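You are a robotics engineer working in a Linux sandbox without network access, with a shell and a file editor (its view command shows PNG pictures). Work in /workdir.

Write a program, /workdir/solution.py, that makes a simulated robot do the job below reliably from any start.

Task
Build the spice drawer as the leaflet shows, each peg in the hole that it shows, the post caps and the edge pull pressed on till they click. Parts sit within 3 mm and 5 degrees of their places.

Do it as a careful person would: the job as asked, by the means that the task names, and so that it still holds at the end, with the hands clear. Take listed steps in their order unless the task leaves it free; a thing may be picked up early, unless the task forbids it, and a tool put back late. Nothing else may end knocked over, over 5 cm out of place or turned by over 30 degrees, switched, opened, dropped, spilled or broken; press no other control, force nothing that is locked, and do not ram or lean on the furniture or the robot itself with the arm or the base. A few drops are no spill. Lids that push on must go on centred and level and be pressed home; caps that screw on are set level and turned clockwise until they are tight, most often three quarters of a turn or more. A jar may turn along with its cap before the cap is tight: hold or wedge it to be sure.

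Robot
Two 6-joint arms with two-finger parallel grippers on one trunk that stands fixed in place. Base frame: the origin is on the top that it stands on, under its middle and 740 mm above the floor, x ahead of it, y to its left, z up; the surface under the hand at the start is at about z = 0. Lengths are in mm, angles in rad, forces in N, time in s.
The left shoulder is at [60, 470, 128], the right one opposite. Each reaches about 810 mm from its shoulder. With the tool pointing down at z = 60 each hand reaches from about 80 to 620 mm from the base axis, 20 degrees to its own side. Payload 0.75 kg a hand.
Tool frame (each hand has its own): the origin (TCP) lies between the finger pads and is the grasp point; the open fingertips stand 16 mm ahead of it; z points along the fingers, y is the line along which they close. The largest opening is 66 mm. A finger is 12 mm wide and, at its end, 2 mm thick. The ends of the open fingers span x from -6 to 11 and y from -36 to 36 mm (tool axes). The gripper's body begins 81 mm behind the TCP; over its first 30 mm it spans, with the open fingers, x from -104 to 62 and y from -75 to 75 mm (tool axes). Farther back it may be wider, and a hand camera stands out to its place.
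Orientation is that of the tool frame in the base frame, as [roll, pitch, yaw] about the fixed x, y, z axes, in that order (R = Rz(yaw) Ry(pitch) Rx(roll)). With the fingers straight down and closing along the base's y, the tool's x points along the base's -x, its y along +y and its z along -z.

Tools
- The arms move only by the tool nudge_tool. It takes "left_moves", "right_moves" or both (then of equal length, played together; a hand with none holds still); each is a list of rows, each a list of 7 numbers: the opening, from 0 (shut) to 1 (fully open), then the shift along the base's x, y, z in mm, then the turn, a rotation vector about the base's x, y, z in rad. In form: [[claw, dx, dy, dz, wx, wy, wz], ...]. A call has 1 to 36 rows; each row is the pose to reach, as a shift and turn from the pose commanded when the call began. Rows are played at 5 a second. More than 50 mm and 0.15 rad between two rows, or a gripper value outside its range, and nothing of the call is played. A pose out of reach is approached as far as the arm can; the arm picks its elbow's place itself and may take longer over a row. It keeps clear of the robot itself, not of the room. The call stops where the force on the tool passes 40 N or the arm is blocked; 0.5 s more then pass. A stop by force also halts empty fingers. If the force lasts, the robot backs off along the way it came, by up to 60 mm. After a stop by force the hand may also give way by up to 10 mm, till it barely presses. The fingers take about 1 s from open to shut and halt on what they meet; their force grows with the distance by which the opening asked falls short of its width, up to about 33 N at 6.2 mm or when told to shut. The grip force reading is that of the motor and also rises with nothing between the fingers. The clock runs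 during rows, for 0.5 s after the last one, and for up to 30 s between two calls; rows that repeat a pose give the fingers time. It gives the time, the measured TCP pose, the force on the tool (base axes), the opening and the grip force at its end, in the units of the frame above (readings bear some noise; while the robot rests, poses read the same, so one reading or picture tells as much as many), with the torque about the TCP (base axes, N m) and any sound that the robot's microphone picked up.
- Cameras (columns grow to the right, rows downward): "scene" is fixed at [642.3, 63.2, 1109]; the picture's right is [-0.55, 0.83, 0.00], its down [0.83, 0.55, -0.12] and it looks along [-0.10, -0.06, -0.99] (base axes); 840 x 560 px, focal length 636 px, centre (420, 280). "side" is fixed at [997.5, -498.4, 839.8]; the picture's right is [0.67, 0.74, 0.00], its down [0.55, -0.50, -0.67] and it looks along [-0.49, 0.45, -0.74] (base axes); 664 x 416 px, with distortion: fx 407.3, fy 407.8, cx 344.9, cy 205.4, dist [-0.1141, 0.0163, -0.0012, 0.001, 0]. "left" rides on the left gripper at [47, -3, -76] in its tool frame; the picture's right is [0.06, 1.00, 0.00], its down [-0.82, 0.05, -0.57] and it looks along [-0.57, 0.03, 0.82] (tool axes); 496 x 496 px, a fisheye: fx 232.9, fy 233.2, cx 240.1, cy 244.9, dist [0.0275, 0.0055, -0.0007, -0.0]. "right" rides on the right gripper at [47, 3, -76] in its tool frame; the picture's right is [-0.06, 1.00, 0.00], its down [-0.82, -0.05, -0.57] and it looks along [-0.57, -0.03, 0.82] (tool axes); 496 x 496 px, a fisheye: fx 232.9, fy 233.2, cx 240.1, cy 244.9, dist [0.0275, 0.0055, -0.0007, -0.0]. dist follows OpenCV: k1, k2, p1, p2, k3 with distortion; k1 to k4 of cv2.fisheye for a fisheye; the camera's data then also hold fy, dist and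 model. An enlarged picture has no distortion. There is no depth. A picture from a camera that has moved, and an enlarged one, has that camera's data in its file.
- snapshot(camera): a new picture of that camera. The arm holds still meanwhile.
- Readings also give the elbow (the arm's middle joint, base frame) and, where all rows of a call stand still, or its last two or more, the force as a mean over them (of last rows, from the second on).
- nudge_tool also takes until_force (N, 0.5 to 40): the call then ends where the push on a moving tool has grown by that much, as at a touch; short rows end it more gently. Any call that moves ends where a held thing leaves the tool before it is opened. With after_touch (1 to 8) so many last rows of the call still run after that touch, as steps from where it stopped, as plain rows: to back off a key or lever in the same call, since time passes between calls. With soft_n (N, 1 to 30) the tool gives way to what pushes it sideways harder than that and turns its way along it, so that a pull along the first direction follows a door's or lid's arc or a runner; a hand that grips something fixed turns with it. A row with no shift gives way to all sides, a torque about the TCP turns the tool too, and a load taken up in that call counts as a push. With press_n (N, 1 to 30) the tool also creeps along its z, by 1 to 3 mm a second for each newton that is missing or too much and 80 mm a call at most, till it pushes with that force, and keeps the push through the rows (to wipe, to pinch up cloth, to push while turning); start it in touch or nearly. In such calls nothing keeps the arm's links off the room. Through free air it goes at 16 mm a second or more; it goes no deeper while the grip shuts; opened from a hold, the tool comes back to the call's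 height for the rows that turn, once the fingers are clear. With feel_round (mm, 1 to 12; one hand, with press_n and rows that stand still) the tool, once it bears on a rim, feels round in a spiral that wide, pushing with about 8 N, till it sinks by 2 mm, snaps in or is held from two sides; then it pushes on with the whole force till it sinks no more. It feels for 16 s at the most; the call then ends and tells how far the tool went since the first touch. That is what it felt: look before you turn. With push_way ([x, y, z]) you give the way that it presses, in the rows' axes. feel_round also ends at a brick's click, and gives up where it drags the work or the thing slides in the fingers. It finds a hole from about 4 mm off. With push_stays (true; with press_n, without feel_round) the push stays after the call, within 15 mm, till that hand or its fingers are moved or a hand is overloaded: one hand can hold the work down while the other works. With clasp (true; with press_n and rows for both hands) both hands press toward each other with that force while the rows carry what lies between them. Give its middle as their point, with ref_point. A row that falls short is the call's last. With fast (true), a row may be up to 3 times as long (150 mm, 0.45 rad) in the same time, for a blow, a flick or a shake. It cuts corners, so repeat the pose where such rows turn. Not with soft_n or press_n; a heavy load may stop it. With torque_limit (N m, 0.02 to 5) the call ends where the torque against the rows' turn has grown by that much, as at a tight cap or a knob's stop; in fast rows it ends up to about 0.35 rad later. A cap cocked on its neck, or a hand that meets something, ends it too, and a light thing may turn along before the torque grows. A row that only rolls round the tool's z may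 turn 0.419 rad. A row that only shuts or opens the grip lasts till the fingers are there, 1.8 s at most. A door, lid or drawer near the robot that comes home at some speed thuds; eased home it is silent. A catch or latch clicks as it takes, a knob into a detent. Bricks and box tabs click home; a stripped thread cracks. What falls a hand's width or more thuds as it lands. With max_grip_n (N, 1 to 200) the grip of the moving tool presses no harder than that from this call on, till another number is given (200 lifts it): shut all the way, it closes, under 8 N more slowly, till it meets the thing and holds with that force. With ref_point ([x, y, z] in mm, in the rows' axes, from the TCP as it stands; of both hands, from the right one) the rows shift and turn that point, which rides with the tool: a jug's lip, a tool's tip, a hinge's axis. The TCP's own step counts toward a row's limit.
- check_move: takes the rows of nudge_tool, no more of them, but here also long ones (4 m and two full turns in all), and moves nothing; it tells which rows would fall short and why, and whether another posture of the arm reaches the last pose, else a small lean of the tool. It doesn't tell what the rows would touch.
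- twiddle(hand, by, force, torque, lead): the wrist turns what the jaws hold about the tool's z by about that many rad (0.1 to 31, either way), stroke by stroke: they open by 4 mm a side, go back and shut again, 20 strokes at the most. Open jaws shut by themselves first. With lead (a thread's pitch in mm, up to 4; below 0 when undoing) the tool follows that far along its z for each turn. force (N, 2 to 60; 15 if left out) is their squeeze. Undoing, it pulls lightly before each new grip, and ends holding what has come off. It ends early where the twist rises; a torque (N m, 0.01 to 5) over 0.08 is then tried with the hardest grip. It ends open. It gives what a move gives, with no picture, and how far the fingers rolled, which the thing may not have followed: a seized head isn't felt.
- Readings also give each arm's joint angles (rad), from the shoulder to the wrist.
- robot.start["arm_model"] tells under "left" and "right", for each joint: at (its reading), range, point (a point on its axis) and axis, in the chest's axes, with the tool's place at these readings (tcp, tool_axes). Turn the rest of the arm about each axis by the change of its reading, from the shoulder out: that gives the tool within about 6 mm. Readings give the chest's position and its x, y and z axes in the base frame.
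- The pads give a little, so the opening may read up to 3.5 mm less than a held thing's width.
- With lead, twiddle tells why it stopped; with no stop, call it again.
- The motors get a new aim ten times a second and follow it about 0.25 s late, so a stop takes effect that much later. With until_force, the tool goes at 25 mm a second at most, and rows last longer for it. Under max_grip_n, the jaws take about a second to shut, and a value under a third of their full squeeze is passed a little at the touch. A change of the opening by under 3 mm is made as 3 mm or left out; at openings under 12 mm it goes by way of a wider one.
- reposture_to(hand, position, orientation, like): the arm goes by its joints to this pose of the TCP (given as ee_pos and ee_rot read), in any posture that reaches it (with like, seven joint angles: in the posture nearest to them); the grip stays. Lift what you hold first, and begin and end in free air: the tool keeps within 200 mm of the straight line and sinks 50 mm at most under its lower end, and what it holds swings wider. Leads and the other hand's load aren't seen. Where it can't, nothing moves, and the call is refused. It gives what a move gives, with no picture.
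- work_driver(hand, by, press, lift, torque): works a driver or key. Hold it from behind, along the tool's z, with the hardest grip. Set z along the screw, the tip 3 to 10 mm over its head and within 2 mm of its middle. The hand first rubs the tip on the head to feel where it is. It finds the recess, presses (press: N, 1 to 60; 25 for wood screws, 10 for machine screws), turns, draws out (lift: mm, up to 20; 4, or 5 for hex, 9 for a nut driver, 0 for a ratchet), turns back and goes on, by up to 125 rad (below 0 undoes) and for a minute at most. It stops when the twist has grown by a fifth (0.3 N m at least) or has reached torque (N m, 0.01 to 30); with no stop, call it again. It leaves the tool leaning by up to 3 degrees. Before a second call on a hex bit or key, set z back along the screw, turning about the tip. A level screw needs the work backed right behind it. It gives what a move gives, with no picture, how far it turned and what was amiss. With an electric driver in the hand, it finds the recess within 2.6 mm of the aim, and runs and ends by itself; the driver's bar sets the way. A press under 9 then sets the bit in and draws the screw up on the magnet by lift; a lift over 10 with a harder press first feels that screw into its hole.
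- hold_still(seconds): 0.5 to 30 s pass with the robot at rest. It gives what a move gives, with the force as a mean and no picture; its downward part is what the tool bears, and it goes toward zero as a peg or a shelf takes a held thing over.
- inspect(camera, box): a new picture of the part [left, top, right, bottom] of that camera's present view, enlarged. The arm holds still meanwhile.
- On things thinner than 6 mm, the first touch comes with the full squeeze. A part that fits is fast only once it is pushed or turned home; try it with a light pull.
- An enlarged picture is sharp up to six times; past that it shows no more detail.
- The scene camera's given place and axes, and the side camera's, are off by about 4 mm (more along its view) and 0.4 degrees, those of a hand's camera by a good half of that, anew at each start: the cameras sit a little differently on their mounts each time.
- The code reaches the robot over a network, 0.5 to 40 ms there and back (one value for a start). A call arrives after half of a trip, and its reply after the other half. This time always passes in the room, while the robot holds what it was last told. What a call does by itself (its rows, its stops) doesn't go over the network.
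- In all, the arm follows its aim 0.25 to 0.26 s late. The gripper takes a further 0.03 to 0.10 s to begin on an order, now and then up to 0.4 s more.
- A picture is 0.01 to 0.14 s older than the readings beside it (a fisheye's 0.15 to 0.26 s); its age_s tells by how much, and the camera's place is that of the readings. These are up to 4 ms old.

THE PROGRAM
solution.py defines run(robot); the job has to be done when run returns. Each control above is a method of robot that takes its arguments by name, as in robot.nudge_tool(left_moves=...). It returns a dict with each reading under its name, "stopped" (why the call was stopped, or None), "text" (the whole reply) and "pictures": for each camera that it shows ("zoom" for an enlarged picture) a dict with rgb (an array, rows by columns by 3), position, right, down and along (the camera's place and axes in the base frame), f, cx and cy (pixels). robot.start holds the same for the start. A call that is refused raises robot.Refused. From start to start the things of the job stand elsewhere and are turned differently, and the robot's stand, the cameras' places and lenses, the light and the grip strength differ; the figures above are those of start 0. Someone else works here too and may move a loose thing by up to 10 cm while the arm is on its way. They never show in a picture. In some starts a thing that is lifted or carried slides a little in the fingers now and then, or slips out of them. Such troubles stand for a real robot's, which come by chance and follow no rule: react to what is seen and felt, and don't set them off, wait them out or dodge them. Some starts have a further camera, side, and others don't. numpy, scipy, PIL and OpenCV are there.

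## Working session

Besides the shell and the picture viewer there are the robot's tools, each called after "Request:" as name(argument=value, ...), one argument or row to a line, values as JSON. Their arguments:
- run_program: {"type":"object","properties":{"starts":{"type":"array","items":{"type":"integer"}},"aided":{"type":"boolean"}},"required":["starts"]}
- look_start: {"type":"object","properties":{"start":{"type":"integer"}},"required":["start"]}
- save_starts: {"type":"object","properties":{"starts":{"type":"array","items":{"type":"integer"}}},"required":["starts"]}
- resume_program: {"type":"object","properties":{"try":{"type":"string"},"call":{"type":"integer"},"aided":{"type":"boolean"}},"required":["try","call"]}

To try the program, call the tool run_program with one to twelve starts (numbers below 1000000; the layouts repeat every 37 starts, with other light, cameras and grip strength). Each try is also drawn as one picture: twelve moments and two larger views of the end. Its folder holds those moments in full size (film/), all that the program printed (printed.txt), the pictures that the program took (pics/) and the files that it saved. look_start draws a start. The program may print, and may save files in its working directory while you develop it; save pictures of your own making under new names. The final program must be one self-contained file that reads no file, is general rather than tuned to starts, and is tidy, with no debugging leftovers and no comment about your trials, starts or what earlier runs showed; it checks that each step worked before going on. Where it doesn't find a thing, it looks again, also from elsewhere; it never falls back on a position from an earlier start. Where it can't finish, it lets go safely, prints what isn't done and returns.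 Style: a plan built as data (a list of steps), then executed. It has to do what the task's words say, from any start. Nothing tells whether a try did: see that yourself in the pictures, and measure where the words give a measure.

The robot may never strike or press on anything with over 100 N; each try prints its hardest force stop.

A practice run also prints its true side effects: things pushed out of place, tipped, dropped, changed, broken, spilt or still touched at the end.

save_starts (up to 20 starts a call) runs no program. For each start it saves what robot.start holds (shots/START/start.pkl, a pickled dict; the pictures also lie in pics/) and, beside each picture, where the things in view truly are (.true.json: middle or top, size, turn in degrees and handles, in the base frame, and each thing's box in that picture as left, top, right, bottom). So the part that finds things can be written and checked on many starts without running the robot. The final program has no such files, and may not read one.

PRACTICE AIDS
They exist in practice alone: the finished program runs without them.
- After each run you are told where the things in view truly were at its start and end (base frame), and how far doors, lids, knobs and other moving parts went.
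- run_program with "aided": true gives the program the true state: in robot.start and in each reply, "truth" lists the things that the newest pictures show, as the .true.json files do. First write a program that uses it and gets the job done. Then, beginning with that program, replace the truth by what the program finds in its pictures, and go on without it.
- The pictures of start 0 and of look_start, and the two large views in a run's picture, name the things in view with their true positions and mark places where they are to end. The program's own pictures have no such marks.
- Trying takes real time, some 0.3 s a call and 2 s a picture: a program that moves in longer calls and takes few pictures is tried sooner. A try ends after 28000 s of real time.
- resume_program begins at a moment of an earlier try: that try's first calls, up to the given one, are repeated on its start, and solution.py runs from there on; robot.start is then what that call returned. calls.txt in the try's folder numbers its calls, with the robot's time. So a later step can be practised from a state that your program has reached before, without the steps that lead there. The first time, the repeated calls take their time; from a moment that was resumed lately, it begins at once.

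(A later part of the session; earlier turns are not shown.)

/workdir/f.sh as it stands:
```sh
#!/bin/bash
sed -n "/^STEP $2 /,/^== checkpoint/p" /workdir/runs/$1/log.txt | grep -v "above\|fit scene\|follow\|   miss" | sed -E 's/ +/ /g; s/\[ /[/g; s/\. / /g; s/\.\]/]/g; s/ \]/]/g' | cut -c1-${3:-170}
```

```bash
cd /workdir && cat exp/run.py bd.sh; grep "== checkpoint 0[12]" runs/060_start{138,139,140,149}/log.txt; ./f.sh 060_start146 16 200 | head -150
```

```text
def run(robot):
    try:
        if RESUME: cell,extra=restore(robot,RESUME); holes,first=extra['holes'],extra['next']
        else:
            cell=Cell(robot); holes=take_stock(cell); first=0; checkpoint(cell,'00',holes=holes,next=0)
            log('holes',holes); log('things',*[(t.kind.name,apply(t.T,t.kind.shape.middle)) for t in cell.things if t.kind in (PEG_KIND,FRONT_KIND)])
        steps=plan(holes)
        for step in steps[:first]:
            if isinstance(step,Step): step.part=min([t for t in cell.things if t.kind is step.kind and t.fitted],key=lambda t:gap(t.local,step.place)[0])
            else: step.done=True
        def first_undone(): return next((i for i,s in enumerate(steps) if not s.done),99)
        for _ in range(30):
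            i=first_undone()
            if i>=LAST: break
            log('STEP',i,steps[i])
            insist(cell,advance,steps)
            checkpoint(cell,'%02d'%first_undone(),holes=holes,next=first_undone())
        print('reached',first_undone())
    except Exception: log(traceback.format_exc()); print(traceback.format_exc()[-300:])
    pickle.dump(MISSES,open('misses.pkl','wb'))
#!/bin/bash
# dev build: bd.sh RUNFILE [RESUME_PKL] [LAST]
cd /workdir; { cat src/{geo,cam,shapes,fit,find,kinds,plan,arm,cell,survey,carry,work,main,devhooks}.py; echo "RESUME='$2'; LAST=${3:-99}"; cat exp/$1.py; } > solution.py; python3 -m py_compile solution.py
runs/060_start138/log.txt:== checkpoint 01 call 142 robot time 250.0 real 414 cpu 60
runs/060_start138/log.txt:== checkpoint 02 call 378 robot time 712.5 real 1054 cpu 158
runs/060_start139/log.txt:== checkpoint 01 call 138 robot time 260.2 real 410 cpu 66
runs/060_start139/log.txt:== checkpoint 02 call 280 robot time 528.4 real 870 cpu 138
runs/060_start140/log.txt:== checkpoint 01 call 131 robot time 238.9 real 333 cpu 40
runs/060_start140/log.txt:== checkpoint 02 call 227 robot time 418.2 real 626 cpu 84
runs/060_start149/log.txt:== checkpoint 01 call 175 robot time 293.6 real 505 cpu 76
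runs/060_start149/log.txt:== checkpoint 02 call 272 robot time 485.2 real 760 cpu 120
STEP 16 the short divider at (-35, -64) on the drawer bottom
 route 1.0 [626.6 -306.6 9] [('r', array([-5.7, -0 , 43.8]), 'h0 p0.79 r1')]
 #217 hand r drawer 0.87/87 short 0.85/314 [0.6 0 -0 0 0 -0.1] err[2.5 4 -0] camr [1 1.2 -1.1 0.2 -0.2 0.1]
 #218 hand r drawer 0.93/81 short 0.79/308 [0 0.1 -0 -0 0 0.1] err[2.4 4 -0] camr [-0.4 -0.8 -1 -0.1 0.2 -0.1]
 closed r 4.8 off [1.5 0.8 -2 -0.2 -0.2 -0.1] F 31.4
 watch 5.0 [-223.2 57.4 166.6] y [1 0.2 0]
 #219 hand r l drawer 0.72/179 short 0.81/548 [-0.2 0.1 3.5 1.1 -0.1 -0.1] err[3.8 4.7 -0.3] camr [1.3 1 0.8 0.3 -0.1 -0.2] caml [-0.4 1.8 1.9 0.3 0.1 -0.2]
 look [-0.2 -1.9 116.7] tilt [-1.5 -0.3 -0.2] F [-0.2 -0.6 1.2] call 1117
 lined [2.2 0.2 74.4] tilt [-0.2 -1.8 -0.1] F [4.2 3 -0.2] call 1119
 #220 hand r l drawer 0.75/138 short 0.83/495 [0.2 0.3 -0.8 1.4 -0 -0.2] err[4.7 4.3 -1.3] camr [0.6 0.1 -0.4 -0.2 -0.2 0] caml [-0.4 -0.8 -0.4 -0.2 0.2 0.1]
 look [1.2 -0.4 74.1] tilt [-0.3 -1.5 -0.1] F [4.2 3 -0.2] call 1123
 lined [2.1 0.5 70.6] tilt [0.5 -1.8 -0] F [5.3 3.8 -0.5] call 1125
 lined [2 -0.4 73.9] tilt [-0.3 -1.9 -0] F [4.3 3.7 -0.1] call 1127
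 felt [2 0.5 64.3] tilt [0.2 -6.4 0] F [3.5 3.7 0] call 1128
 #221 hand r l drawer 0.74/151 short 0.82/489 [0.3 0.3 -0.3 1.3 -0.1 -0.3] err[4.5 4.4 -0.5] camr [-0.1 -0.5 -0.8 0 0.1 -0] caml [-0.1 0.1 -0.3 0.1 -0.1 -0]
 look [2.1 0.3 64.9] tilt [0.1 -6.4 0.1] F [3.5 3.7 0] call 1132
 lined [-2 0.8 74.1] tilt [0.1 -5.4 0] F [-3.1 -3 -0.4] call 1135
 #222 hand r l drawer 0.75/234 short 0.81/555 [0.2 0.2 0.6 1.4 -0.1 -0.2] err[3.3 4.2 -0.9] camr [-0.5 0.3 0.8 0.1 0.1 0.1] caml [-0.1 -0 0.5 0 -0 0]
 held back 0.1
 look [-2.1 1 73.9] tilt [-0.1 -5.3 -0.1] F [-3.1 -3 -0.4] call 1139
 lined [-2.4 -0.6 72.9] tilt [-0.1 -4.3 -0.1] F [-2.9 -3.8 0] call 1141
 felt [-1.9 0.5 63.7] tilt [0.3 -0.7 0.3] F [-4 -3.7 -1.2] call 1142
 #223 hand r l drawer 0.76/256 short 0.81/547 [0.1 0.3 0.2 1.5 -0 -0.2] err[3.4 4.4 -0.6] camr [-0.7 -0.1 -0.1 0 0.1 0.1] caml [-0.2 0.1 0.2 0 0 0]
 held back 0.0
 look [-1.9 0.8 64.1] tilt [0.2 -0.7 0.1] F [-4 -3.7 -1.2] call 1146
 #224 hand r l drawer 0.75/165 short 0.85/477 [-0.8 0.4 -0.7 1.5 0.1 -0.1] err[4.5 4.8 -0.9] camr [0.7 0.6 -0.3 0.1 -0.2 -0.2] caml [0.5 -0.3 -0.1 -0.1 -0.1 0]
 held back -0.3
 look [-0.3 -1.1 56.9] tilt [0.3 -0.2 0.3] F [-3.6 -2.6 0.2] call 1151
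 lined [0.2 0 54.7] tilt [0.2 -2 -0.1] F [3 2 -1.5] call 1153
 #225 hand r l drawer 0.75/173 short 0.85/477 [0.1 0.3 -0.1 1.5 0.1 -0.2] err[4.1 5.5 -0.4] camr [0.4 -0.7 0.2 -0.1 -0 0.1] caml [0.1 0 0 0 -0 0]
 held back -0.5
 look [0.2 -0.3 54.5] tilt [0.3 -2 -0.1] F [3 2 -1.5] call 1157
 lined [0.3 -0.5 56.3] tilt [-0.2 -1.5 0.2] F [4 3.7 -0.8] call 1159
 lined [1.1 -0.7 56.5] tilt [-0 -2 0.2] F [4.3 3.4 -0.4] call 1161
 felt [2.3 1.2 49] tilt [0.1 -6.4 -0.1] F [4 3.7 -1] call 1162
 #226 hand r l drawer 0.78/190 ribbed 0.39/199 short 0.82/467 [0.2 0.3 -0 1.5 0.1 -0.3] err[3.6 4.5 -0.5] camr [-0.2 -0.2 0 -0 0.1 -0] caml [-0.2 0.1 -0.1 0.1 -0 0]
 held back -0.0
 look [2.4 1.4 48.9] tilt [0.1 -6.4 -0.1] F [4 3.7 -1] call 1166
 lined [0.9 1.5 55.9] tilt [0.1 -4.9 0.1] F [-3.6 -2.4 0.1] call 1169
 #227 hand r l drawer 0.79/281 ribbed 0.33/177 short 0.80/536 [0.6 0.3 0.7 1.4 -0.1 -0.2] err[3.9 4 0.5] camr [-0.9 -0.4 0.1 0.1 0.2 0.1] caml [-0.8 0.8 0.1 0.1 0.1 -0.1]
 held back 0.1
 look [0.8 2 56.7] tilt [0 -4.8 0] F [-3.6 -2.4 0.1] call 1173
 lined [0.5 1 57.3] tilt [-0.1 -4.8 0.1] F [-4 -2.3 -0.4] call 1175
 lined [0 1.9 57.2] tilt [0 -5 0.1] F [-3.1 -0.6 0.4] call 1177
 lined [0.1 0.2 55.7] tilt [-0 -4.4 0.2] F [-4.3 -1.1 -0.8] call 1179
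 felt [-0.2 0 48.5] tilt [0.1 -0.8 0.1] F [-2.6 0.2 0.5] call 1180
 #228 hand r l drawer 0.80/293 short 0.78/516 [0.1 0.2 0.3 1.3 0.7 -0.5] err[3.7 3.8 0.8] post 0.38/170 camr [0.2 0.5 0.1 0.1 -0.1 0] caml [-0.1 0.6 -0.6 0 0.1 -0.2]
 held back 0.5
 look [0.3 -0.3 49.5] tilt [0.3 -1.6 -0.4] F [-2.6 0.2 0.5] call 1184
 #229 hand r l drawer 0.80/195 short 0.82/436 [-0.6 0.3 -0.7 1.1 0.1 -0.6] err[4.3 5.1 -0.1] post 0.32/297 camr [1.3 0.6 -0.4 -0 -0.2 -0.2] caml [0.9 0.1 -0.3 -0 -0.1 -0.1]
 held back 0.1
 look [0.6 -0.7 43.3] tilt [0.6 -0.5 0.1] F [-4.3 0.7 0.9] call 1189
 lowest 10 [3.2 0 -4.1 -1.2 0.5 -0.3]
 lower [1.2 -0.1 30] tilt [0.1 -0.5 -0.3] F [-1.1 2 3.2] call 1190
 lower [1.3 -1.2 22.6] tilt [-0.3 -0.8 -0.1] F [-1 -2.8 8.9] call 1191
 #230 hand r l drawer 0.78/214 short 0.86/443 [-1 0.2 -1.5 1 0.7 -0.1] err[4.4 4.4 -0.8] post 0.29/295 camr [-0.5 0.8 -1.5 -0.3 0.3 0] caml [-0.8 -0.2 0.4 0 0.1 0.1]
 held back 0.5
 look [1.6 -1.6 21.9] tilt [-0.5 -1.2 0.3] F [-1 -2.8 8.9] call 1195
 #231 hand r l drawer 0.81/461 short 0.79/705 [-1.3 -0.8 22 -0.5 -1.1 -0] err[4.4 2.1 -0] camr [-0.7 1.3 1.2 0.4 -0.1 0.3] caml [0.1 0.1 0.3 0.1 -0.1 0.1]
 seat short divider 0.79/705 [-1.3 -0.8 22 -0.5 -1.1 -0]
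 #232 hand l drawer 0.75/90 caml [0.2 1.2 0.7 0.1 0 -0.3]
 press 3 [1.8 -0.7 -8.3] [-3.8 2.6 15.2]
 press 8 [1.4 -0.6 -9.1] [2.5 -3.8 10.6]
 press 13 [-1.4 1.8 -10.1] [3.9 -4.7 11.5]
 #233 hand r l drawer 0.77/446 short 0.73/685 [0.5 -1.1 9.6 -1.9 -0.4 0.1] err[3.7 3.1 -0.4] camr [0.6 2.4 0.9 0.5 0.1 -0.1] caml [-1.4 1 1.6 0.1 0.2 -0.1]
 seat short divider 0.73/685 [0.5 -1.1 9.6 -1.9 -0.4 0.1]
 #234 hand l drawer 0.75/98 caml [-1.5 1.1 1.6 0.4 0.3 0.2]
 press 3 [1.6 0.6 0.6] [-1.4 2.1 13.3]
 press 8 [1.5 0.6 -0.7] [1.9 -1.9 15.7]
 press 13 [0.9 0.9 -1.9] [2.3 -2.5 14.6]
 #235 hand r l drawer 0.71/449 short 0.75/679 [-0.6 0.4 4.9 -0.2 -0.5 -0.3] err[4.2 1.8 -2.1] camr [0.7 2 0.6 0.4 0 -0.1] caml [-2 -0.2 2.3 0 0.2 0.1]
 seat short divider 0.75/679 [-0.6 0.4 4.9 -0.2 -0.5 -0.3]
TROUBLE the short divider didn't stay in its place call 1244 
 #236 at the trouble
 marks ribbed side panel [4.1 3.7]
 watch 2.7 [-0.1 -211.6 45.8] y [0.2 1 -0.1]
 #250 hand r drawer 0.89/256 camr [0.2 1.2 -0.1 -0 -0.1 0.1]
 #251 size up ribbed 0.88/282 [-4.8 3.9 1.1 0.1 -1 -0] err[10.8 6.2 -0]
 #252 fit left 0.31/277 [115 396.3 10.8 41.8 100.3 100.6]
 #253 fit left 0.25/211 [166.1 459.4 11 84.9 -34.5 -33.4]
 #254 fit left 0.27/235 [138.3 412 11.1 24 115 114.4]
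 #255 fit left 0.19/265 [147.7 474.2 11.2 90.2 -2.4 -0.6]
 marks post [-2.1 18.6 -0 -22.3]
 watch 2.1 [157.3 -92.8 129.8] y [-0.7 0.7 -0.1]
 #256 hand l caml [0 0 0 -0 0 -0]
 #257 size up post 0.48/295 [-1.5 0.7 1.1 10.1 -8.4 -7.3] err[-197.1 262.8 -43.9]
 #258 fit right 0.11/337 [704.9 -329.8 11.1 90.2 5.7 5.8]
 #259 fit right 0.20/246 [712.5 -396.8 10.9 -0.1 127.2 127.3]
 #260 fit right 0.09/220 [708 -400.8 10.7 38.9 102.7 103.9]
 #261 fit right 0.36/336 [270.8 -143 10.9 4 125.2 126.1]
 #262 fit right 0.36/255 [276.7 -61 10.9 89.8 -0.5 -1.6]
 marks post [-7.9 -0.6 -0.7 -15.4]
 watch 3.9 [-131.2 -131.3 204.9] y [1 0.3 -0.1]
 #263 hand r drawer 0.71/237 camr [-1.4 0.2 -2.9 -0.2 0 -0.2]
 #264 size up post 0.54/176 [1.8 3.1 19.6 -13.1 16.1 9.3] err[-116.5 15.5 -59.3]
TROUBLE the post wasn't found call 1318 
 #265 at the trouble
 #274 fit left 0.30/276 [117.6 398.5 11.1 41.2 100.9 99.9]
 #275 fit left 0.25/342 [171.7 449.7 10.8 85.6 -33.6 -36.3]
 #276 fit left 0.25/193 [169.6 481 10.9 87.6 -23.3 -23.5]
 #277 fit left 0.27/242 [139.2 413.1 11.2 25.5 113.8 112.6]
 #278 fit left 0.25/160 [146.7 487.2 11 90.1 -1.7 -0.9]
 #279 fit right 0.12/335 [703.6 -329.6 10.9 90 5.2 5.4]
 #280 fit right 0.22/251 [711.7 -409.8 11 -0.1 127.3 127.1]
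 #281 fit right 0.11/205 [717.8 -399.3 10.7 50.9 91.4 92.9]
 #282 fit right 0.05/268 [732.9 -395.5 11.2 30.9 -110 -109.3]
 #283 fit right 0.36/319 [267.6 -133 11.4 8.6 124.2 123.2]
 #284 fit right 0.33/194 [274.5 -71.3 11.4 88.7 -19.5 -16.9]
 marks post [-10.3 -1.7 0.8 -8.5]
 watch 4.0 [139.8 -139.9 88] y [-0.8 0.5 -0.1]
 #285 hand r drawer 0.85/192 camr [0.1 -0.5 0.2 -0.2 -0 -0.1]
 #286 size up post 0.48/156 [-3.5 2.3 4 -25.2 6.1 2.7] err[-117.7 1.9 -44.7]
TROUBLE the post wasn't found call 1372 
 #287 at the trouble
 #296 fit left 0.27/275 [116.6 397.7 11.1 42.3 100.5 100.2]
 #297 fit left 0.27/207 [172.7 464.6 11 84.8 -35.1 -33.8]
 #298 fit left 0.27/239 [140.9 409.8 11 23.7 114.7 114.5]
 #299 fit left 0.31/201 [152.4 424.2 10.9 -0.7 126.5 126.5]
 #300 fit left 0.24/154 [146.3 489.7 10.9 89.9 -0.1 1.9]
 marks post [-4.4 8.5 -0 -11.7]
 watch 2.0 [182.6 -1.7 129.8] y [-1 -0 -0.1]
 #301 hand l caml [0 0 0 -0 0 -0]
 #302 size up post 0.43/250 [-0.1 -1.6 -0.6 1.2 5.5 -0.3] err[-180.6 302.8 -43.2]
 #303 fit right 0.16/326 [705.9 -328 11.1 90.3 0.1 0.2]
 #304 fit right 0.22/250 [711.6 -409.5 11 -0.4 -127.4 -127.1]
 #305 fit right 0.11/203 [716.9 -399 10.9 52.3 90.7 91.5]
 #306 fit right 0.17/323 [711.9 -329.6 10.5 89.3 -0.4 -0.6]
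TROUBLE the post wasn't found call 1423 
 #307 at the trouble
 #316 fit left 0.28/321 [165.7 443.3 11.2 86 -34.4 -36.9]
 #317 fit left 0.35/423 [116 393.2 10.8 41.9 100.4 100.8]
 #318 fit left 0.19/265 [148.2 475.3 11.1 90.2 -2.9 -1]
 #319 fit left 0.27/241 [136 410 11.3 25.1 114.5 113.3]
 marks post [-22.2 1.5 -0 -24.6]
 watch 2.1 [157.3 -92.8 129.8] y [-0.7 0.7 -0.1]
 #320 hand l caml [0 0 0 0 0 -0]
 #321 size up post 0.48/287 [-3.4 -0.6 3 7.9 -10.9 -8.2] err[-198.8 260.9 -44.4]
 #322 fit right 0.16/327 [705.5 -327.9 11.1 90.4 0.2 0.4]
 #323 fit right 0.09/207 [706.5 -397.9 10.8 45.7 97 97.5]
 #324 fit right 0.22/250 [711.2 -409.4 11 0 127.4 127.1]
TROUBLE the post wasn't found call 1472 
 #325 at the trouble
 #334 fit left 0.27/291 [155.7 445.8 10.9 84.5 -35.6 -35.1]
 #335 fit left 0.29/426 [116.9 394.7 11 43.9 100 100.6]
 #336 fit right 0.15/319 [711.3 -328.5 10.9 89.9 0.1 -0.1]
 #337 fit right 0.08/209 [718 -397.7 11 40.8 101.5 101.4]
 #338 fit right 0.23/252 [711.1 -409.9 11 -0 127.3 127.1]
 #339 fit right 0.06/350 [703.9 -338.4 10.7 86.2 27.4 27.4]
TROUBLE the post wasn't found call 1514 
 #340 at the trouble
```

```bash
cd /workdir && grep -n "#236" -A16 runs/060_start146/log.txt | cut -c1-700; grep -n "STEP 15" -A90 runs/060_start146/log.txt | grep -v "lined\|#2[01]. hand\|felt\|held back" | cut -c1-220 | head -60; cat vv.py; ./py vv.py 060_start146 450 230 231 235 236
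```

```text
692:  #236 at the trouble
693-  #237 fit scene 0.65/2380 [468.   57.2  22.    0.   -0.   11.3]
694-  follow drawer bottom 0.65 [-0.1  0.9  0.  -0.   0.  -0. ] from home [-25.8  -8.6   0.    0.   -0.   12.4]
695-  #238 fit scene 0.82/1550 [ 526.2 -231.1    9.    -0.    -0.    -0.1]
696-  follow rack 0.82 [-0.3  0.  -0.  -0.  -0.  -0. ] 
697-  #239 fit scene 0.91/1088 [513.6 380.2  19.    0.    0.   -0.2]
698-  follow tray 0.91 [-0.  0.  0.  0.  0. -0.] 
699-  #240 above back 0.67/275 [ 0.1 -0.6  0.  -0.   0.   0.1] err[ 2.   4.4 -1. ] ribbed 0.35/251 [-0.1 -0.3 -0.   0.  -0.   0. ] err[1.5 8.8 0. ] plain 0.93/218 [ 0.1  0.  -0.   0.   0.   0.1] err[ 2.9  4.7 -0. ] long 0.83/271 [-0.4 -0.7  0.   0.  -0.  -0.1] err[3.3 5.1 0. ] short 0.86/136 [ 0.   0.7  0.   0.   0.  -0.2] err[ 3.1  2.6 -2.1] post 0.91/75 [-0.1 -0.7 -0.  -0.   0.  -0.1] err[3.7 4.9 0.2] post 0.88/89 [ 0.6 -0.2  0.   0.1 -0.  -0.1] err[2.5 5.8 0.2] post 0.32/77 [-0.4  0.1  0.  -0.  -0.   0.1] err[ 1.1  9.1 -0.9] post 0.54/60 [ 0.5  0.3  0.  -0.   0.  -0. ] err[ 1.3  8.2 -0.8] peg 0.84/68 [-0.7  0.2 -0.   0.  -0.1  0. ] err[ 2.5  5.5 -0.1] peg 0.86/67 [-0.3 -0.6 -0.   0.1 -0. 
700-  #241 above short 0.72/229 [ 0.1 -0.  -0.   0.1  0.  -0. ] err[ 2.5  3.4 -0. ]
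701-  #242 above cap 0.79/174 [ 0.   0.  -0.  -0.   0.   0.1] cap 0.83/172 [ 0.  0. -0. -0.  0. -0.] edge 0.86/430 [ 0.1  0.1  0.  -0.  -0.   0.1]
702-  #243 above cap 0.70/208 [ 0.1  0.3 -0.   0.  -0.   0.1] cap 0.77/205 [ 0.1 -0.1 -0.  -0.  -0.  -0. ]
703-  #244 fit scene 0.63/268 [469.1 -76.9  21.9   2.5   0.6  11.4]
704-  #245 fit scene 0.72/279 [ 482.8  -74.1   22.2   -0.9    3.7 -168.6]
705-  #246 fit scene 0.76/235 [508.1 -69.1  22.    2.5  -0.   11.4]
706-  #247 fit scene 0.47/310 [ 418.4  -87.1   22.1   -0.4    3.7 -168.5]
707-  #248 fit scene 0.76/250 [ 511.3  -68.4   22.2    0.1    3.7 -168.5]
708-  marks ribbed side panel [4.1 3.7]
548:STEP 15 the long divider at (-2, 0) on the drawer bottom
549-  #196 fit scene 0.78/1991 [468.4  56.2  22.    0.   -0.   11.3]
550-  follow drawer bottom 0.78 [ 0.  -0.3  0.   0.   0.   0. ] from home [-25.4  -9.6   0.    0.   -0.   12.5]
551-  #197 fit scene 0.84/1714 [ 527.2 -230.8    9.    -0.    -0.    -0.2]
552-  follow rack 0.84 [ 0.   0.1 -0.   0.  -0.  -0. ] 
553- route 4.0 [ 577.3 -231.4    9. ] [('r', array([ 3.3, -0. , 38.2]), 'h0 p0.52 r1'), ('l', array([65.3, -0. , 53.2]), 'h180 p0.52 r0')]
554-  #198 hand r drawer 0.91/118 long 0.78/501 [ 0.5  0.1 -0.   0.1  0.  -0. ] err[ 2.7  4.1 -0. ] camr [ 1.1  1.1 -0.8  0.1 -0.2  0. ]
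555-  #199 hand r drawer 0.97/112 long 0.74/547 [ 0.2  0.   0.  -0.1  0.   0.1] err[ 2.6  4.4 -0. ] camr [-0.7 -1.  -0.7 -0.2  0.2  0.1]
556-  closed r 4.8 off [ 1.7  1.  -1.8 -0.2  0.2 -0.2] F 30.7
559-  closed l 4.8 off [ 0.1  0.2 -0.2 -0.2 -0.  -0.3] F 31.4
560-  watch 2.5 [  -0.1 -197.4   88.8] y [-0.2  1.   0. ]
562-   look [ -1.5   1.  113.6] tilt [-0.1 -0.2  0.4] F [-2.3  2.5  0.1] call 1015
565-   look [-1.5 -0.  73.1] tilt [-0.6  1.1 -0. ] F [ 2.9 -5.8 -0.2] call 1021
569-   look [-1.6 -0.8 64.3] tilt [-0.1  3.8 -0.1] F [ 1.8 -4.6  1.3] call 1028
573-   look [ 2.3 -0.2 72.8] tilt [ 0.7  3.1 -0.5] F [-2.1  2.8 -0.5] call 1035
577-   look [ 1.5  0.8 64.4] tilt [0.  0.3 0.3] F [-2.2  4.2 -0.4] call 1040
580-   look [-0.8  0.9 57. ] tilt [-0.1 -0.1  0.3] F [ 0.5 -1.2  0.7] call 1045
584-   look [-1.   1.3 56.2] tilt [ 0.1  0.9 -0.2] F [ 2.2 -5.1  0.5] call 1051
589-   look [-0.4 -0.4 48.2] tilt [-0.   3.4 -0. ] F [ 2.1 -3.9 -0.3] call 1058
593-   look [-0.1  1.  57.3] tilt [-0.2  3.2 -0.2] F [-2.2  5.2  0.3] call 1065
600-   look [ 1.3 -0.3 45.5] tilt [ 0.1  0.1 -0.1] F [-1.8  4.1  0.5] call 1076
603-   look [ 0.1 -0.2 41. ] tilt [ 0.1 -0.2  0. ] F [-0.5 -0.5  0.9] call 1081
604-   lowest 10 [ 0.3  0.3 -1.7 -0.9  0.1  0.2]
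605-   lower [-0.7 -0.2 25.5] tilt [-0.1 -0.2  0.2] F [ 0.8 -1.3  0.4] call 1082
606-   lower [-0.  -1.  11.5] tilt [ 0.  -0.2  0. ] F [ 0.5 -1.3  1.5] call 1083
607-   lower [-0.1 -1.2  9. ] tilt [-0.1 -0.2 -0. ] F [0.3 0.7 0.1] call 1084
610-   look [-0.2 -2.   9.7] tilt [-0.5 -0.1 -0.4] F [0.3 0.7 0.1] call 1088
612-  seat long divider 0.87/847 [-0.7 -1.3  0.7 -1.4 -0.2 -0.1]
613-== checkpoint 16 call 1097 robot time 1799.3 real 3264 cpu 464
614-STEP 16 the short divider at (-35, -64) on the drawer bottom
615-  #215 fit scene 0.75/2256 [468.3  56.3  22.    0.   -0.   11.3]
616-  follow drawer bottom 0.75 [-0.   0.1  0.   0.   0.  -0. ] from home [-25.4  -9.5   0.    0.   -0.   12.4]
617-  #216 fit scene 0.84/1521 [ 526.5 -231.1    9.    -0.    -0.    -0. ]
618-  follow rack 0.84 [-0.7 -0.3 -0.  -0.  -0.   0.1] 
619- route 1.0 [ 626.6 -306.6    9. ] [('r', array([-5.7, -0. , 43.8]), 'h0 p0.79 r1')]
622-  closed r 4.8 off [ 1.5  0.8 -2.  -0.2 -0.2 -0.1] F 31.4
623-   miss r [ 0.8 -0.6  5.9] [-1. -9. -2. -3. -1.  3.]
624-  watch 5.0 [-223.2   57.4  166.6] y [1.  0.2 0. ]
626-   look [ -0.2  -1.9 116.7] tilt [-1.5 -0.3 -0.2] F [-0.2 -0.6  1.2] call 1117
628-  #220 hand r l drawer 0.75/138 short 0.83/495 [ 0.2  0.3 -0.8  1.4 -0.  -0.2] err[ 4.7  4.3 -1.3] camr [ 0.6  0.1 -0.4 -0.2 -0.2  0. ] caml [-0.4 -0.8 -0.4 -0.2  0.2  0.1]
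629-   look [ 1.2 -0.4 74.1] tilt [-0.3 -1.5 -0.1] F [ 4.2  3.  -0.2] call 1123
633-  #221 hand r l drawer 0.74/151 short 0.82/489 [ 0.3  0.3 -0.3  1.3 -0.1 -0.3] err[ 4.5  4.4 -0.5] camr [-0.1 -0.5 -0.8  0.   0.1 -0. ] caml [-0.1  0.1 -0.3  0.1 -0.1 -0. ]
634-   look [ 2.1  0.3 64.9] tilt [ 0.1 -6.4  0.1] F [3.5 3.7 0. ] call 1132
636-  #222 hand r l drawer 0.75/234 short 0.81/555 [ 0.2  0.2  0.6  1.4 -0.1 -0.2] err[ 3.3  4.2 -0.9] camr [-0.5  0.3  0.8  0.1  0.1  0.1] caml [-0.1 -0.   0.5  0.  -0.   0. ]
638-   look [-2.1  1.  73.9] tilt [-0.1 -5.3 -0.1] F [-3.1 -3.  -0.4] call 1139
import sys,cv2,numpy as np
# vv.py RUN n... : whole overlays stacked, width limited
run=sys.argv[1]; ims=[]; W=int(sys.argv[2]) 
for n in sys.argv[3:]:
    r,n=(n.split(':') if ':' in n else (run,n))
    im=cv2.imread('/workdir/runs/%s/seen/%03d.jpg'%(r,int(n))) if r!='tmp' else cv2.imread('/tmp/seen/%03d.jpg'%int(n)); h,w=im.shape[:2]
    im=cv2.resize(im,(int(w*W/h),W),interpolation=cv2.INTER_AREA); cv2.putText(im,n,(5,20),0,.6,(0,255,255),2); ims.append(im)
rows=[[]]
for im in ims:
    if rows[-1] and sum(i.shape[1] for i in rows[-1])+im.shape[1]>1700: rows.append([])
    rows[-1].append(im)
rows=[np.hstack(r) for r in rows]; w=max(r.shape[1] for r in rows)
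cv2.imwrite('/workdir/v/a.jpg',np.vstack([np.pad(r,((0,0),(0,w-r.shape[1]),(0,0))) for r in rows]),[1,90])
```

```bash
cd /workdir && cat src/survey.py
```

```text
# ---------------------------------------------------------------- taking stock

LEAFLET_LEAN = rot_y(-29.5 * DEG)
IN_RACK = [(BACK_KIND, at(-100, 0, 0, -90)), (RIBBED_KIND, at(-50, 0, 0, -90)), (PLAIN_KIND, at(0, 0, 0, 90)), (LONG_KIND, at(50, 0, 0, 90)),
           (SHORT_KIND, at(100, -75, 0, 90)), (SHORT_KIND, at(100, 75, 0, 90)), (FRONT_KIND, at(-150, 0, 0, 90))]
ON_TRAY = ([(CAP_KIND, at(40, y, 8.1)) for y in TRAY_ROW] + [(POST_KIND, at(-100, y)) for y in TRAY_ROW]
           + [(PULL_KIND, at(105, 0, 17.2))] + [(PEG_KIND, at(-30, y)) for y in TRAY_ROW])
PLACES = {RACK_KIND: IN_RACK, TRAY_KIND: ON_TRAY}
STOCK = [kind for kind, _ in IN_RACK + ON_TRAY]
LOOKOUTS = [((400, 400, 300), -2.0, 0.1), ((470, 330, 250), -1.2, 0.0), ((400, 440, 250), 0.3, -0.2)]
ON_A_TOP, PUSHED = (8, 8, 0.01, 0.01, 0.01, 3), offset_grid((130, 3.5), (130, 3.5), 0, 0, 0, (90, 2))
# From above, the bare rest on which the pull lies has half of the pull's edges.
PULL_OR_ITS_REST = 0.63


def on_table(T):
    return T[0, 3] < 735 and abs(T[1, 3]) < 595


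def clear_the_view(cell):
    """Lifts each arm from the shoulder and swings it to its own side."""
    for arm in cell.arms:
        q = arm.read_joints()
        reach = norm(arm.T[:2, 3] - arm.base[:2])
        arm.swing(q - [0, max(0.02, (350 - arm.T[2, 3]) / reach), 0, 0, 0, 0], PARKED[arm.hand])
        arm.renew_aim()


def lookouts(cell):
    """Names one camera after another, with the arms placed anew for each view of the table."""
    cell.park()
    yield "scene"
    for arm in cell.arms:
        for point, heading, pitch in LOOKOUTS:
            cell.travel(arm, tool_pose(np.multiply(point, (1, arm.side, 1)), arm.side * heading, pitch))
            yield from ("scene", arm.hand)
        cell.park(arm)


def seek(cell, kind, finder, *more):
    """Looks from one place after another till the finder gives something."""
    for camera in lookouts(cell):
        found = finder(cell, camera, cell.link.picture(camera), kind, *more)
        if found is not None:
            cell.park()
            return found
    raise Trouble(f"the {kind.name} wasn't found")


def unexplained(cell, camera, view, colour):
    """How much each pixel looks like the colour, leaving out the robot, the known parts and the leaflet."""
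    sight, bodies = cell.sight([view])
    known = np.zeros((view.height, view.width), np.uint8)
    for body in set(sight.bodies) - {bodies[t] for t in cell.fixtures}:
        paint(known, view, SAME, body.shape, sight.in_camera(body, view))
    return likeness(view.tint - cell.wood.get(camera, cell.wood["scene"]), colour) * (1 - cv2.dilate(known, np.ones((3, 3))))


def best_fit(cell, camera, shape, poses, sigma, pivot=None, but=()):
    """Of rough poses of a shape, the one that fits a close-up best, as a body. The things in but hide nothing."""
    found = []
    for T in poses:
        view = cell.link.close_up(camera, cell.eye(camera), apply(T, shape.corners), 4.0)
        sight, bodies = cell.sight([view])
        body = Body(shape, T, sigma, pivot=inv(T) @ pose(apply(T, shape.middle)) if pivot is None else pivot)
        sight.bodies = [b for b in sight.bodies if b not in [bodies[t] for t in but]] + [body]
        offsets = offset_grid((9, 1), (9, 1), 0, 0, 0, (sigma[5], max(1, sigma[5] / 9)))
        sight.best_of(body, sight.search(body, offsets, [view], [body], slack=3) + [body.T])
        shown('fit ' + camera, sight, {None: body}, [None], cell)  #dev
        found.append(body)
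    return max(found, key=lambda body: body.score * ramp(body.count, 0, 25), default=Body(shape, SAME))


def find_board(cell, camera, view, kind):
    """Finds the drawer bottom, and sets the scene camera's pose right by it."""
    board = Body(BOTTOM, spot_board(view, cell.eye(camera)), (20, 20, 0.01, 0.01, 0.01, 5))
    Sight({view: Body(None, cell.eye(camera))}, [board]).refine((5, 3))
    scene = Body(None, cell.scene, (4, 4, 8, 0.4, 0.4, 0.4))
    close = cell.link.close_up("scene", cell.scene, apply(board.T, BOTTOM.corners))
    if Sight({close: scene}, [board]).refine((12, 6, 3, 2)) < WELL_SEEN:
        return None
    cell.scene, cell.home, cell.wood["scene"] = scene.T, board.T, wood_tint(close, scene.T, board.T)
    return cell.add(kind, board.T)


def follow(cell, fixture):
    """Looks where a fixture stands now, with all that is on it, as it may have been pushed; gives how far it has gone."""
    before, corners = fixture.T, fixture.corners
    things = [t for t in cell.things if fixture in (t, t.holder)]
    group = Group([(t.kind.shape, inv(before) @ t.T) for t in things])
    body = best_fit(cell, "scene", group, [before], ON_A_TOP, SAME, things)
    if body.score < 0.8 * fixture.score or gap(body.T, before)[0] > 5:
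        view, rough = cell.link.picture("scene"), Body(group, before)
        poses = Sight({view: Body(None, cell.scene)}, [rough]).search(rough, PUSHED, [view], [rough], keep=4)
        moved = best_fit(cell, "scene", group, poses, ON_A_TOP, SAME, things)
        body = moved if moved.score > body.score + 0.05 else body
    log('  follow', fixture.kind.name, '%.2f' % body.score, vec(inv(before) @ body.T), 'from home %s' % vec(inv(cell.home) @ body.T) if fixture is cell.board else '')  #dev
    if body.score > SEEN:
        fixture.put(body.T)
        fixture.score = body.score
    elif fixture is cell.board:
        raise Trouble("the drawer bottom wasn't found again")
    return np.abs(corners - fixture.corners).max()


def find_leaflet(cell, camera, view, kind):
    rough = spot(view, cell.eye(camera), unexplained(cell, camera, view, kind.colour), LEAFLET, turned([LEAFLET_LEAN], range(-15, 16, 3)), 2)
    sheet = best_fit(cell, camera, LEAFLET, [T for _, T in rough], (15, 15, 3, 1, 2, 3), inv(LEAFLET_LEAN))
    return cell.add(kind, sheet.T) if sheet.score > GONE else None


def read_leaflet(cell, camera, view, kind):
    """Gives the holes that the leaflet shows for the pegs."""
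    sheet = cell.loose(kind)[0].T
    drawing = apply(sheet, [(0, y, z) for y in (70, 185) for z in (0, 100)])
    return read_drawing(cell.link.close_up(camera, cell.eye(camera), drawing), cell.eye(camera), sheet)


def find_holder(cell, camera, view, kind, top, marks):
    """Finds the rack or the tray by the first few parts on it."""
    places = PLACES[kind]
    group = Group([(k.shape, T) for k, T in places[:marks]])
    like = unexplained(cell, camera, view, places[0][0].colour)
    rough = spot(view, cell.eye(camera), like, group, turned([at(0, 0, top)], range(-24, 25, 3)), 3)
    body = best_fit(cell, camera, Group([(group, SAME), (kind.shape, SAME)]), [T for score, T in rough if score > 0.7 * rough[0][0]], ON_A_TOP)
    if body.score < SEEN:
        return None
    holder = cell.add(kind, body.T)
    for part, place in places:
        cell.add(part, body.T @ place, holder)
    return holder


def turn_about_if_wrong(cell, part, views):
    """Turns a part about in the mind if the pictures clearly show its marks so; gives that turn, or None.
    A part that is held, or a panel that stands, is taken to be the right way up."""
    upright = isinstance(part.holder, Arm) or part.kind.long and part.T[2, 2] > 0.9
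    T, turns, evidence = part.T, [SAME, *(turn for turn in part.kind.twins if turn[2, 2] > 0 or not upright)], []
    for turn in turns:
        part.put(T @ turn, part.holder)
        sight, bodies = cell.sight(views)
        marks = Body(part.kind.marks, bodies[part].T, (0.5, 0.5, 0.5, 0.1, 0.1, 0.1), carrier=bodies[part].carrier)
        sight.bodies.append(marks)
        sight.refine((5, 3))
        evidence.append((marks.score - (0.3 if part.kind.long else 0.5)) * marks.count)
    log('  marks', part.kind.name, np.array(evidence))  #dev
    best = np.argmax(evidence) if max(evidence) > evidence[0] + (15 if part.kind is CAP_KIND else 10) else 0
    part.put(T @ turns[best], part.holder)
    return turns[best] if best else None


def find_part(cell, camera, view, kind, least=0.5):
    """Looks all over the table for one more part of a kind, in each way that it can rest."""
    eye, like, rough = cell.eye(camera), unexplained(cell, camera, view, kind.colour), []
    like = like if kind.long else without_long_patches(view, eye, like, 140)
    for rest in kind.rests[:1 if kind is POST_KIND else None]:
        stances = turned([rest], range(0, 360 // (len(kind.turns) if abs(rest[2, 2]) > 0.9 else 1), 4 if kind.long else 15))
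        rough += [(score, T) for score, T in spot(view, eye, like, kind.shape, stances, 5, level=cell.level) if on_table(T)]
    rough = sorted(rough, key=lambda found: -found[0])[:8]
    sigma = (8, 8, 1, 3, 3, min(45, 1300 / kind.size.max()))
    body = best_fit(cell, camera, kind.shape, [T for score, T in rough if score > max(0.2, 0.7 * rough[0][0])], sigma)
    if body.score * ramp(body.count, 0, 25) < least:
        return None
    middle = apply(body.T, kind.shape.middle)
    ray = middle - eye[:3, 3]
    part = cell.add(kind, shifted(body.T, -ray / ray[2] * cell.height(kind.shape, body.T)), cell.support(middle))
    part.strayed, part.glimpse = True, (cell.link.close_up(camera, eye, around(middle, kind.size.max() / 2 + 25), 5.0), eye)
    if kind.marks:
        turn_about_if_wrong(cell, part, part.glimpse[:1])
    return part


def size_up(cell, part):
    """Has a hand look at a part that has strayed. With the first glimpse, that tells how high it lies and how it leans."""
    (first, eye), part.glimpse = part.glimpse, None
    kind, middle = part.kind, apply(part.T, part.kind.shape.middle)
    arm = min(cell.arms, key=lambda arm: norm(arm.shoulder - middle))
    cell.look_on(arm, part, part.T[None], unit(np.cross(UP, part.T[:3, kind.size.argmax()]) + 1e-3 * (middle - arm.shoulder)))
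    cell.believe(cell.from_hands({arm: np.vstack([t.corners for t in cell.fixtures])}, {}, cell.fixtures))
    second = cell.link.close_up(arm.hand, arm.camera, around(middle + 15 * UP, kind.size.max() / 2 + 30), 3.0)
    dump(cell, [first, second], {part: eye}, (), None)  #dev
    body = lean_and_height(cell, part, {first: Body(None, eye), second: Body(None, arm.camera, (1, 1, 1, 0.3, 0.3, 0.3))})
    corners = apply(body.T, kind.shape.corners)
    shift = (corners - part.corners).mean(0)
    if body.score < 0.55:
        cell.forget(part)
    elif np.abs(corners - part.corners - shift).max() > 4 or norm(shift) > 12:
        sunk = max(np.clip(-cell.height(kind.shape, body.T), 0, 3), -corners[:, 2].min())
        part.put(shifted(body.T, UP * sunk), cell.support(corners.mean(0)))
    cell.park(arm)
    return part in cell.things


def lean_and_height(cell, part, views):
    """Fits a part in two views, starting from a pose that is right only as the first one shows it."""
    shape, poses = part.kind.shape, [part.T]
    ray = unit(apply(part.T, shape.middle) - next(iter(views.values())).T[:3, 3])
    along_ray = tool_pose(apply(part.T, shape.middle), np.arctan2(ray[1], ray[0]), np.arccos(-ray[2]))
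    body = Body(shape, part.T, (10, 10, 30, 30, 30, 10), pivot=inv(part.T) @ along_ray)
    sight = Sight(views, [Body(t.kind.shape, t.T, used=False) for t in cell.things if t is not part] + [body])
    reach = np.r_[6, 6, 40, np.array([45, 45, 8]) * DEG]
    for share, count, slack, keep in ((1, 80000, 5, 6), (0.3, 8000, 3, 1)):
        starts, poses = poses, []
        for body.T in starts:
            offsets = cell.random.triangular(-1, 0, 1, (count, 6)) * reach * share - (0, 0, 20 * (share == 1), 0, 0, 0)
            poses += sight.search(body, offsets, list(views), [body], slack, keep)
    body.T = part.T
    sight.best_of(body, poses + [part.T])
    shown('size up', sight, {part: body}, [part], cell)  #dev
    return body


def retrieve(cell, camera, view, kind):
    """Finds a lost part; a faint likeness will do if a second look bears it out."""
    part = find_part(cell, camera, view, kind, GONE)
    return part if part and size_up(cell, part) else None


def check_parts(cell):
    """Looks for each part where it was last, and in the empty places of the tray and the rack; forgets those that aren't there."""
    for fixture in cell.fixtures:
        for kind, place in PLACES.get(fixture.kind, ()):
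            if cell.lacks(kind) and all(gap(fixture.T @ place, t.T)[0] > 15 for t in cell.things if t.kind is kind):
                cell.add(kind, fixture.T @ place, fixture)
    parts = [t for t in cell.things if t.kind in STOCK and not isinstance(t.holder, Arm)]
    while parts:
        near = [t for t in parts if t.holder is parts[0].holder and gap(t.T, parts[0].T)[0] < 350]
        bodies = cell.from_above({part: (1, 1, 0.2, 0.3, 0.3, 1) for part in near})
        for part in near:
            parts.remove(part)
            least = 0.6 * cell.board.score if part.fitted else PULL_OR_ITS_REST if part.kind is PULL_KIND else SEEN
            if bodies[part].score < least and bodies[part].count > 5:
                cell.forget(part)
            elif not part.fitted:
                part.put(bodies[part].T, part.holder)


def look_round(cell):
    """Takes stock of the fixtures and the parts from above."""
    for fixture in cell.fixtures:
        follow(cell, fixture)
    check_parts(cell)
    for kind in sorted(STOCK, key=lambda kind: -kind.shape.weight):
        if cell.lacks(kind):
            find_part(cell, "scene", cell.link.picture("scene"), kind)


def sight_board(cell, arm):
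    """Has a hand look at the drawer bottom and the tray, and learn from it where it truly is."""
    view = cell.link.picture(arm.hand)
    sight, bodies = cell.sight([view], (), [t for t in cell.things if t.kind in (BOTTOM_KIND, TRAY_KIND, PEG_KIND)], (15, 15, 15, 4, 4, 4))
    camera, seen = bodies[arm.hand], [b for b in sight.bodies if b.used]
    grid = offset_grid(0, 0, (8, 8), (4, 0.7), (4, 0.7), (3, 1)) if arm.sightings else offset_grid(0, 0, (15, 15), (11, 1), (11, 1), (8, 2))
    share = sight.best_of(camera, sight.search(camera, grid, [view], seen, slack=3, keep=3 if arm.sightings else 8) + [camera.T], (12, 8, 4, 2))
    shown('cal', sight, bodies, [], cell)  #dev
    if share > 0.5:
        before = arm.camera  #dev
        arm.learn(camera.T, camera.spread)
        cell.wood[arm.hand] = wood_tint(view, camera.T, cell.board.T)
        log('  cal %.2f' % share, vec(inv(before) @ camera.T), vec(inv(arm.camera) @ camera.T))  #dev


def sight_fingers(cell, arm):
    """Has a hand look at its own open fingers, to learn where its camera sits."""
    view = cell.link.picture(arm.hand)
    mount, fingers = Body(None, arm.mount, (2.3, 2.3, 2.3, 0.1, 0.1, 0.1)), Body(OPEN_FINGERS, SAME)
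    sight = Sight({view: mount}, [fingers])
    if sight.best_of(mount, sight.search(mount, offset_grid((6, 0.7), (6, 0.7), (6, 1.5), 0, 0, 0), [view], [fingers], slack=1), (4, 3, 2)) > 0.7:
        log('mount', as_vector(inv(arm.mount) @ mount.T), fingers.score)  #dev
        arm.mount = mount.T


def calibrate(cell, arm):
    """Learns how an arm's readings err, from looks at the drawer bottom from a few sides."""
    side, arm.error, arm.sightings = arm.side, np.zeros(15), []
    for offset, heading, pitch in [((10, 110, 190), -0.6, 0.45), ((-30, 60, 140), -1.4, 0.6), ((40, 110, 120), -0.3, 0.8), ((20, 60, 110), -0.9, 0.75)]:
        T = tool_pose(cell.board.T[:3, 3] + np.multiply(offset, (1, side, 1)), side * heading, pitch)
        while arm.posture(T)[2] < 0.95:
            T = shifted(T, (-5, 5 * side, 0))
        cell.travel(arm, T)
        if not arm.sightings:
            sight_fingers(cell, arm)
        sight_board(cell, arm)
    cell.park(arm)
    if follow(cell, cell.board) > 3 or len(arm.sightings) < 2:
        raise Trouble(f"the {arm.hand} hand didn't get a steady view of the drawer bottom")
```

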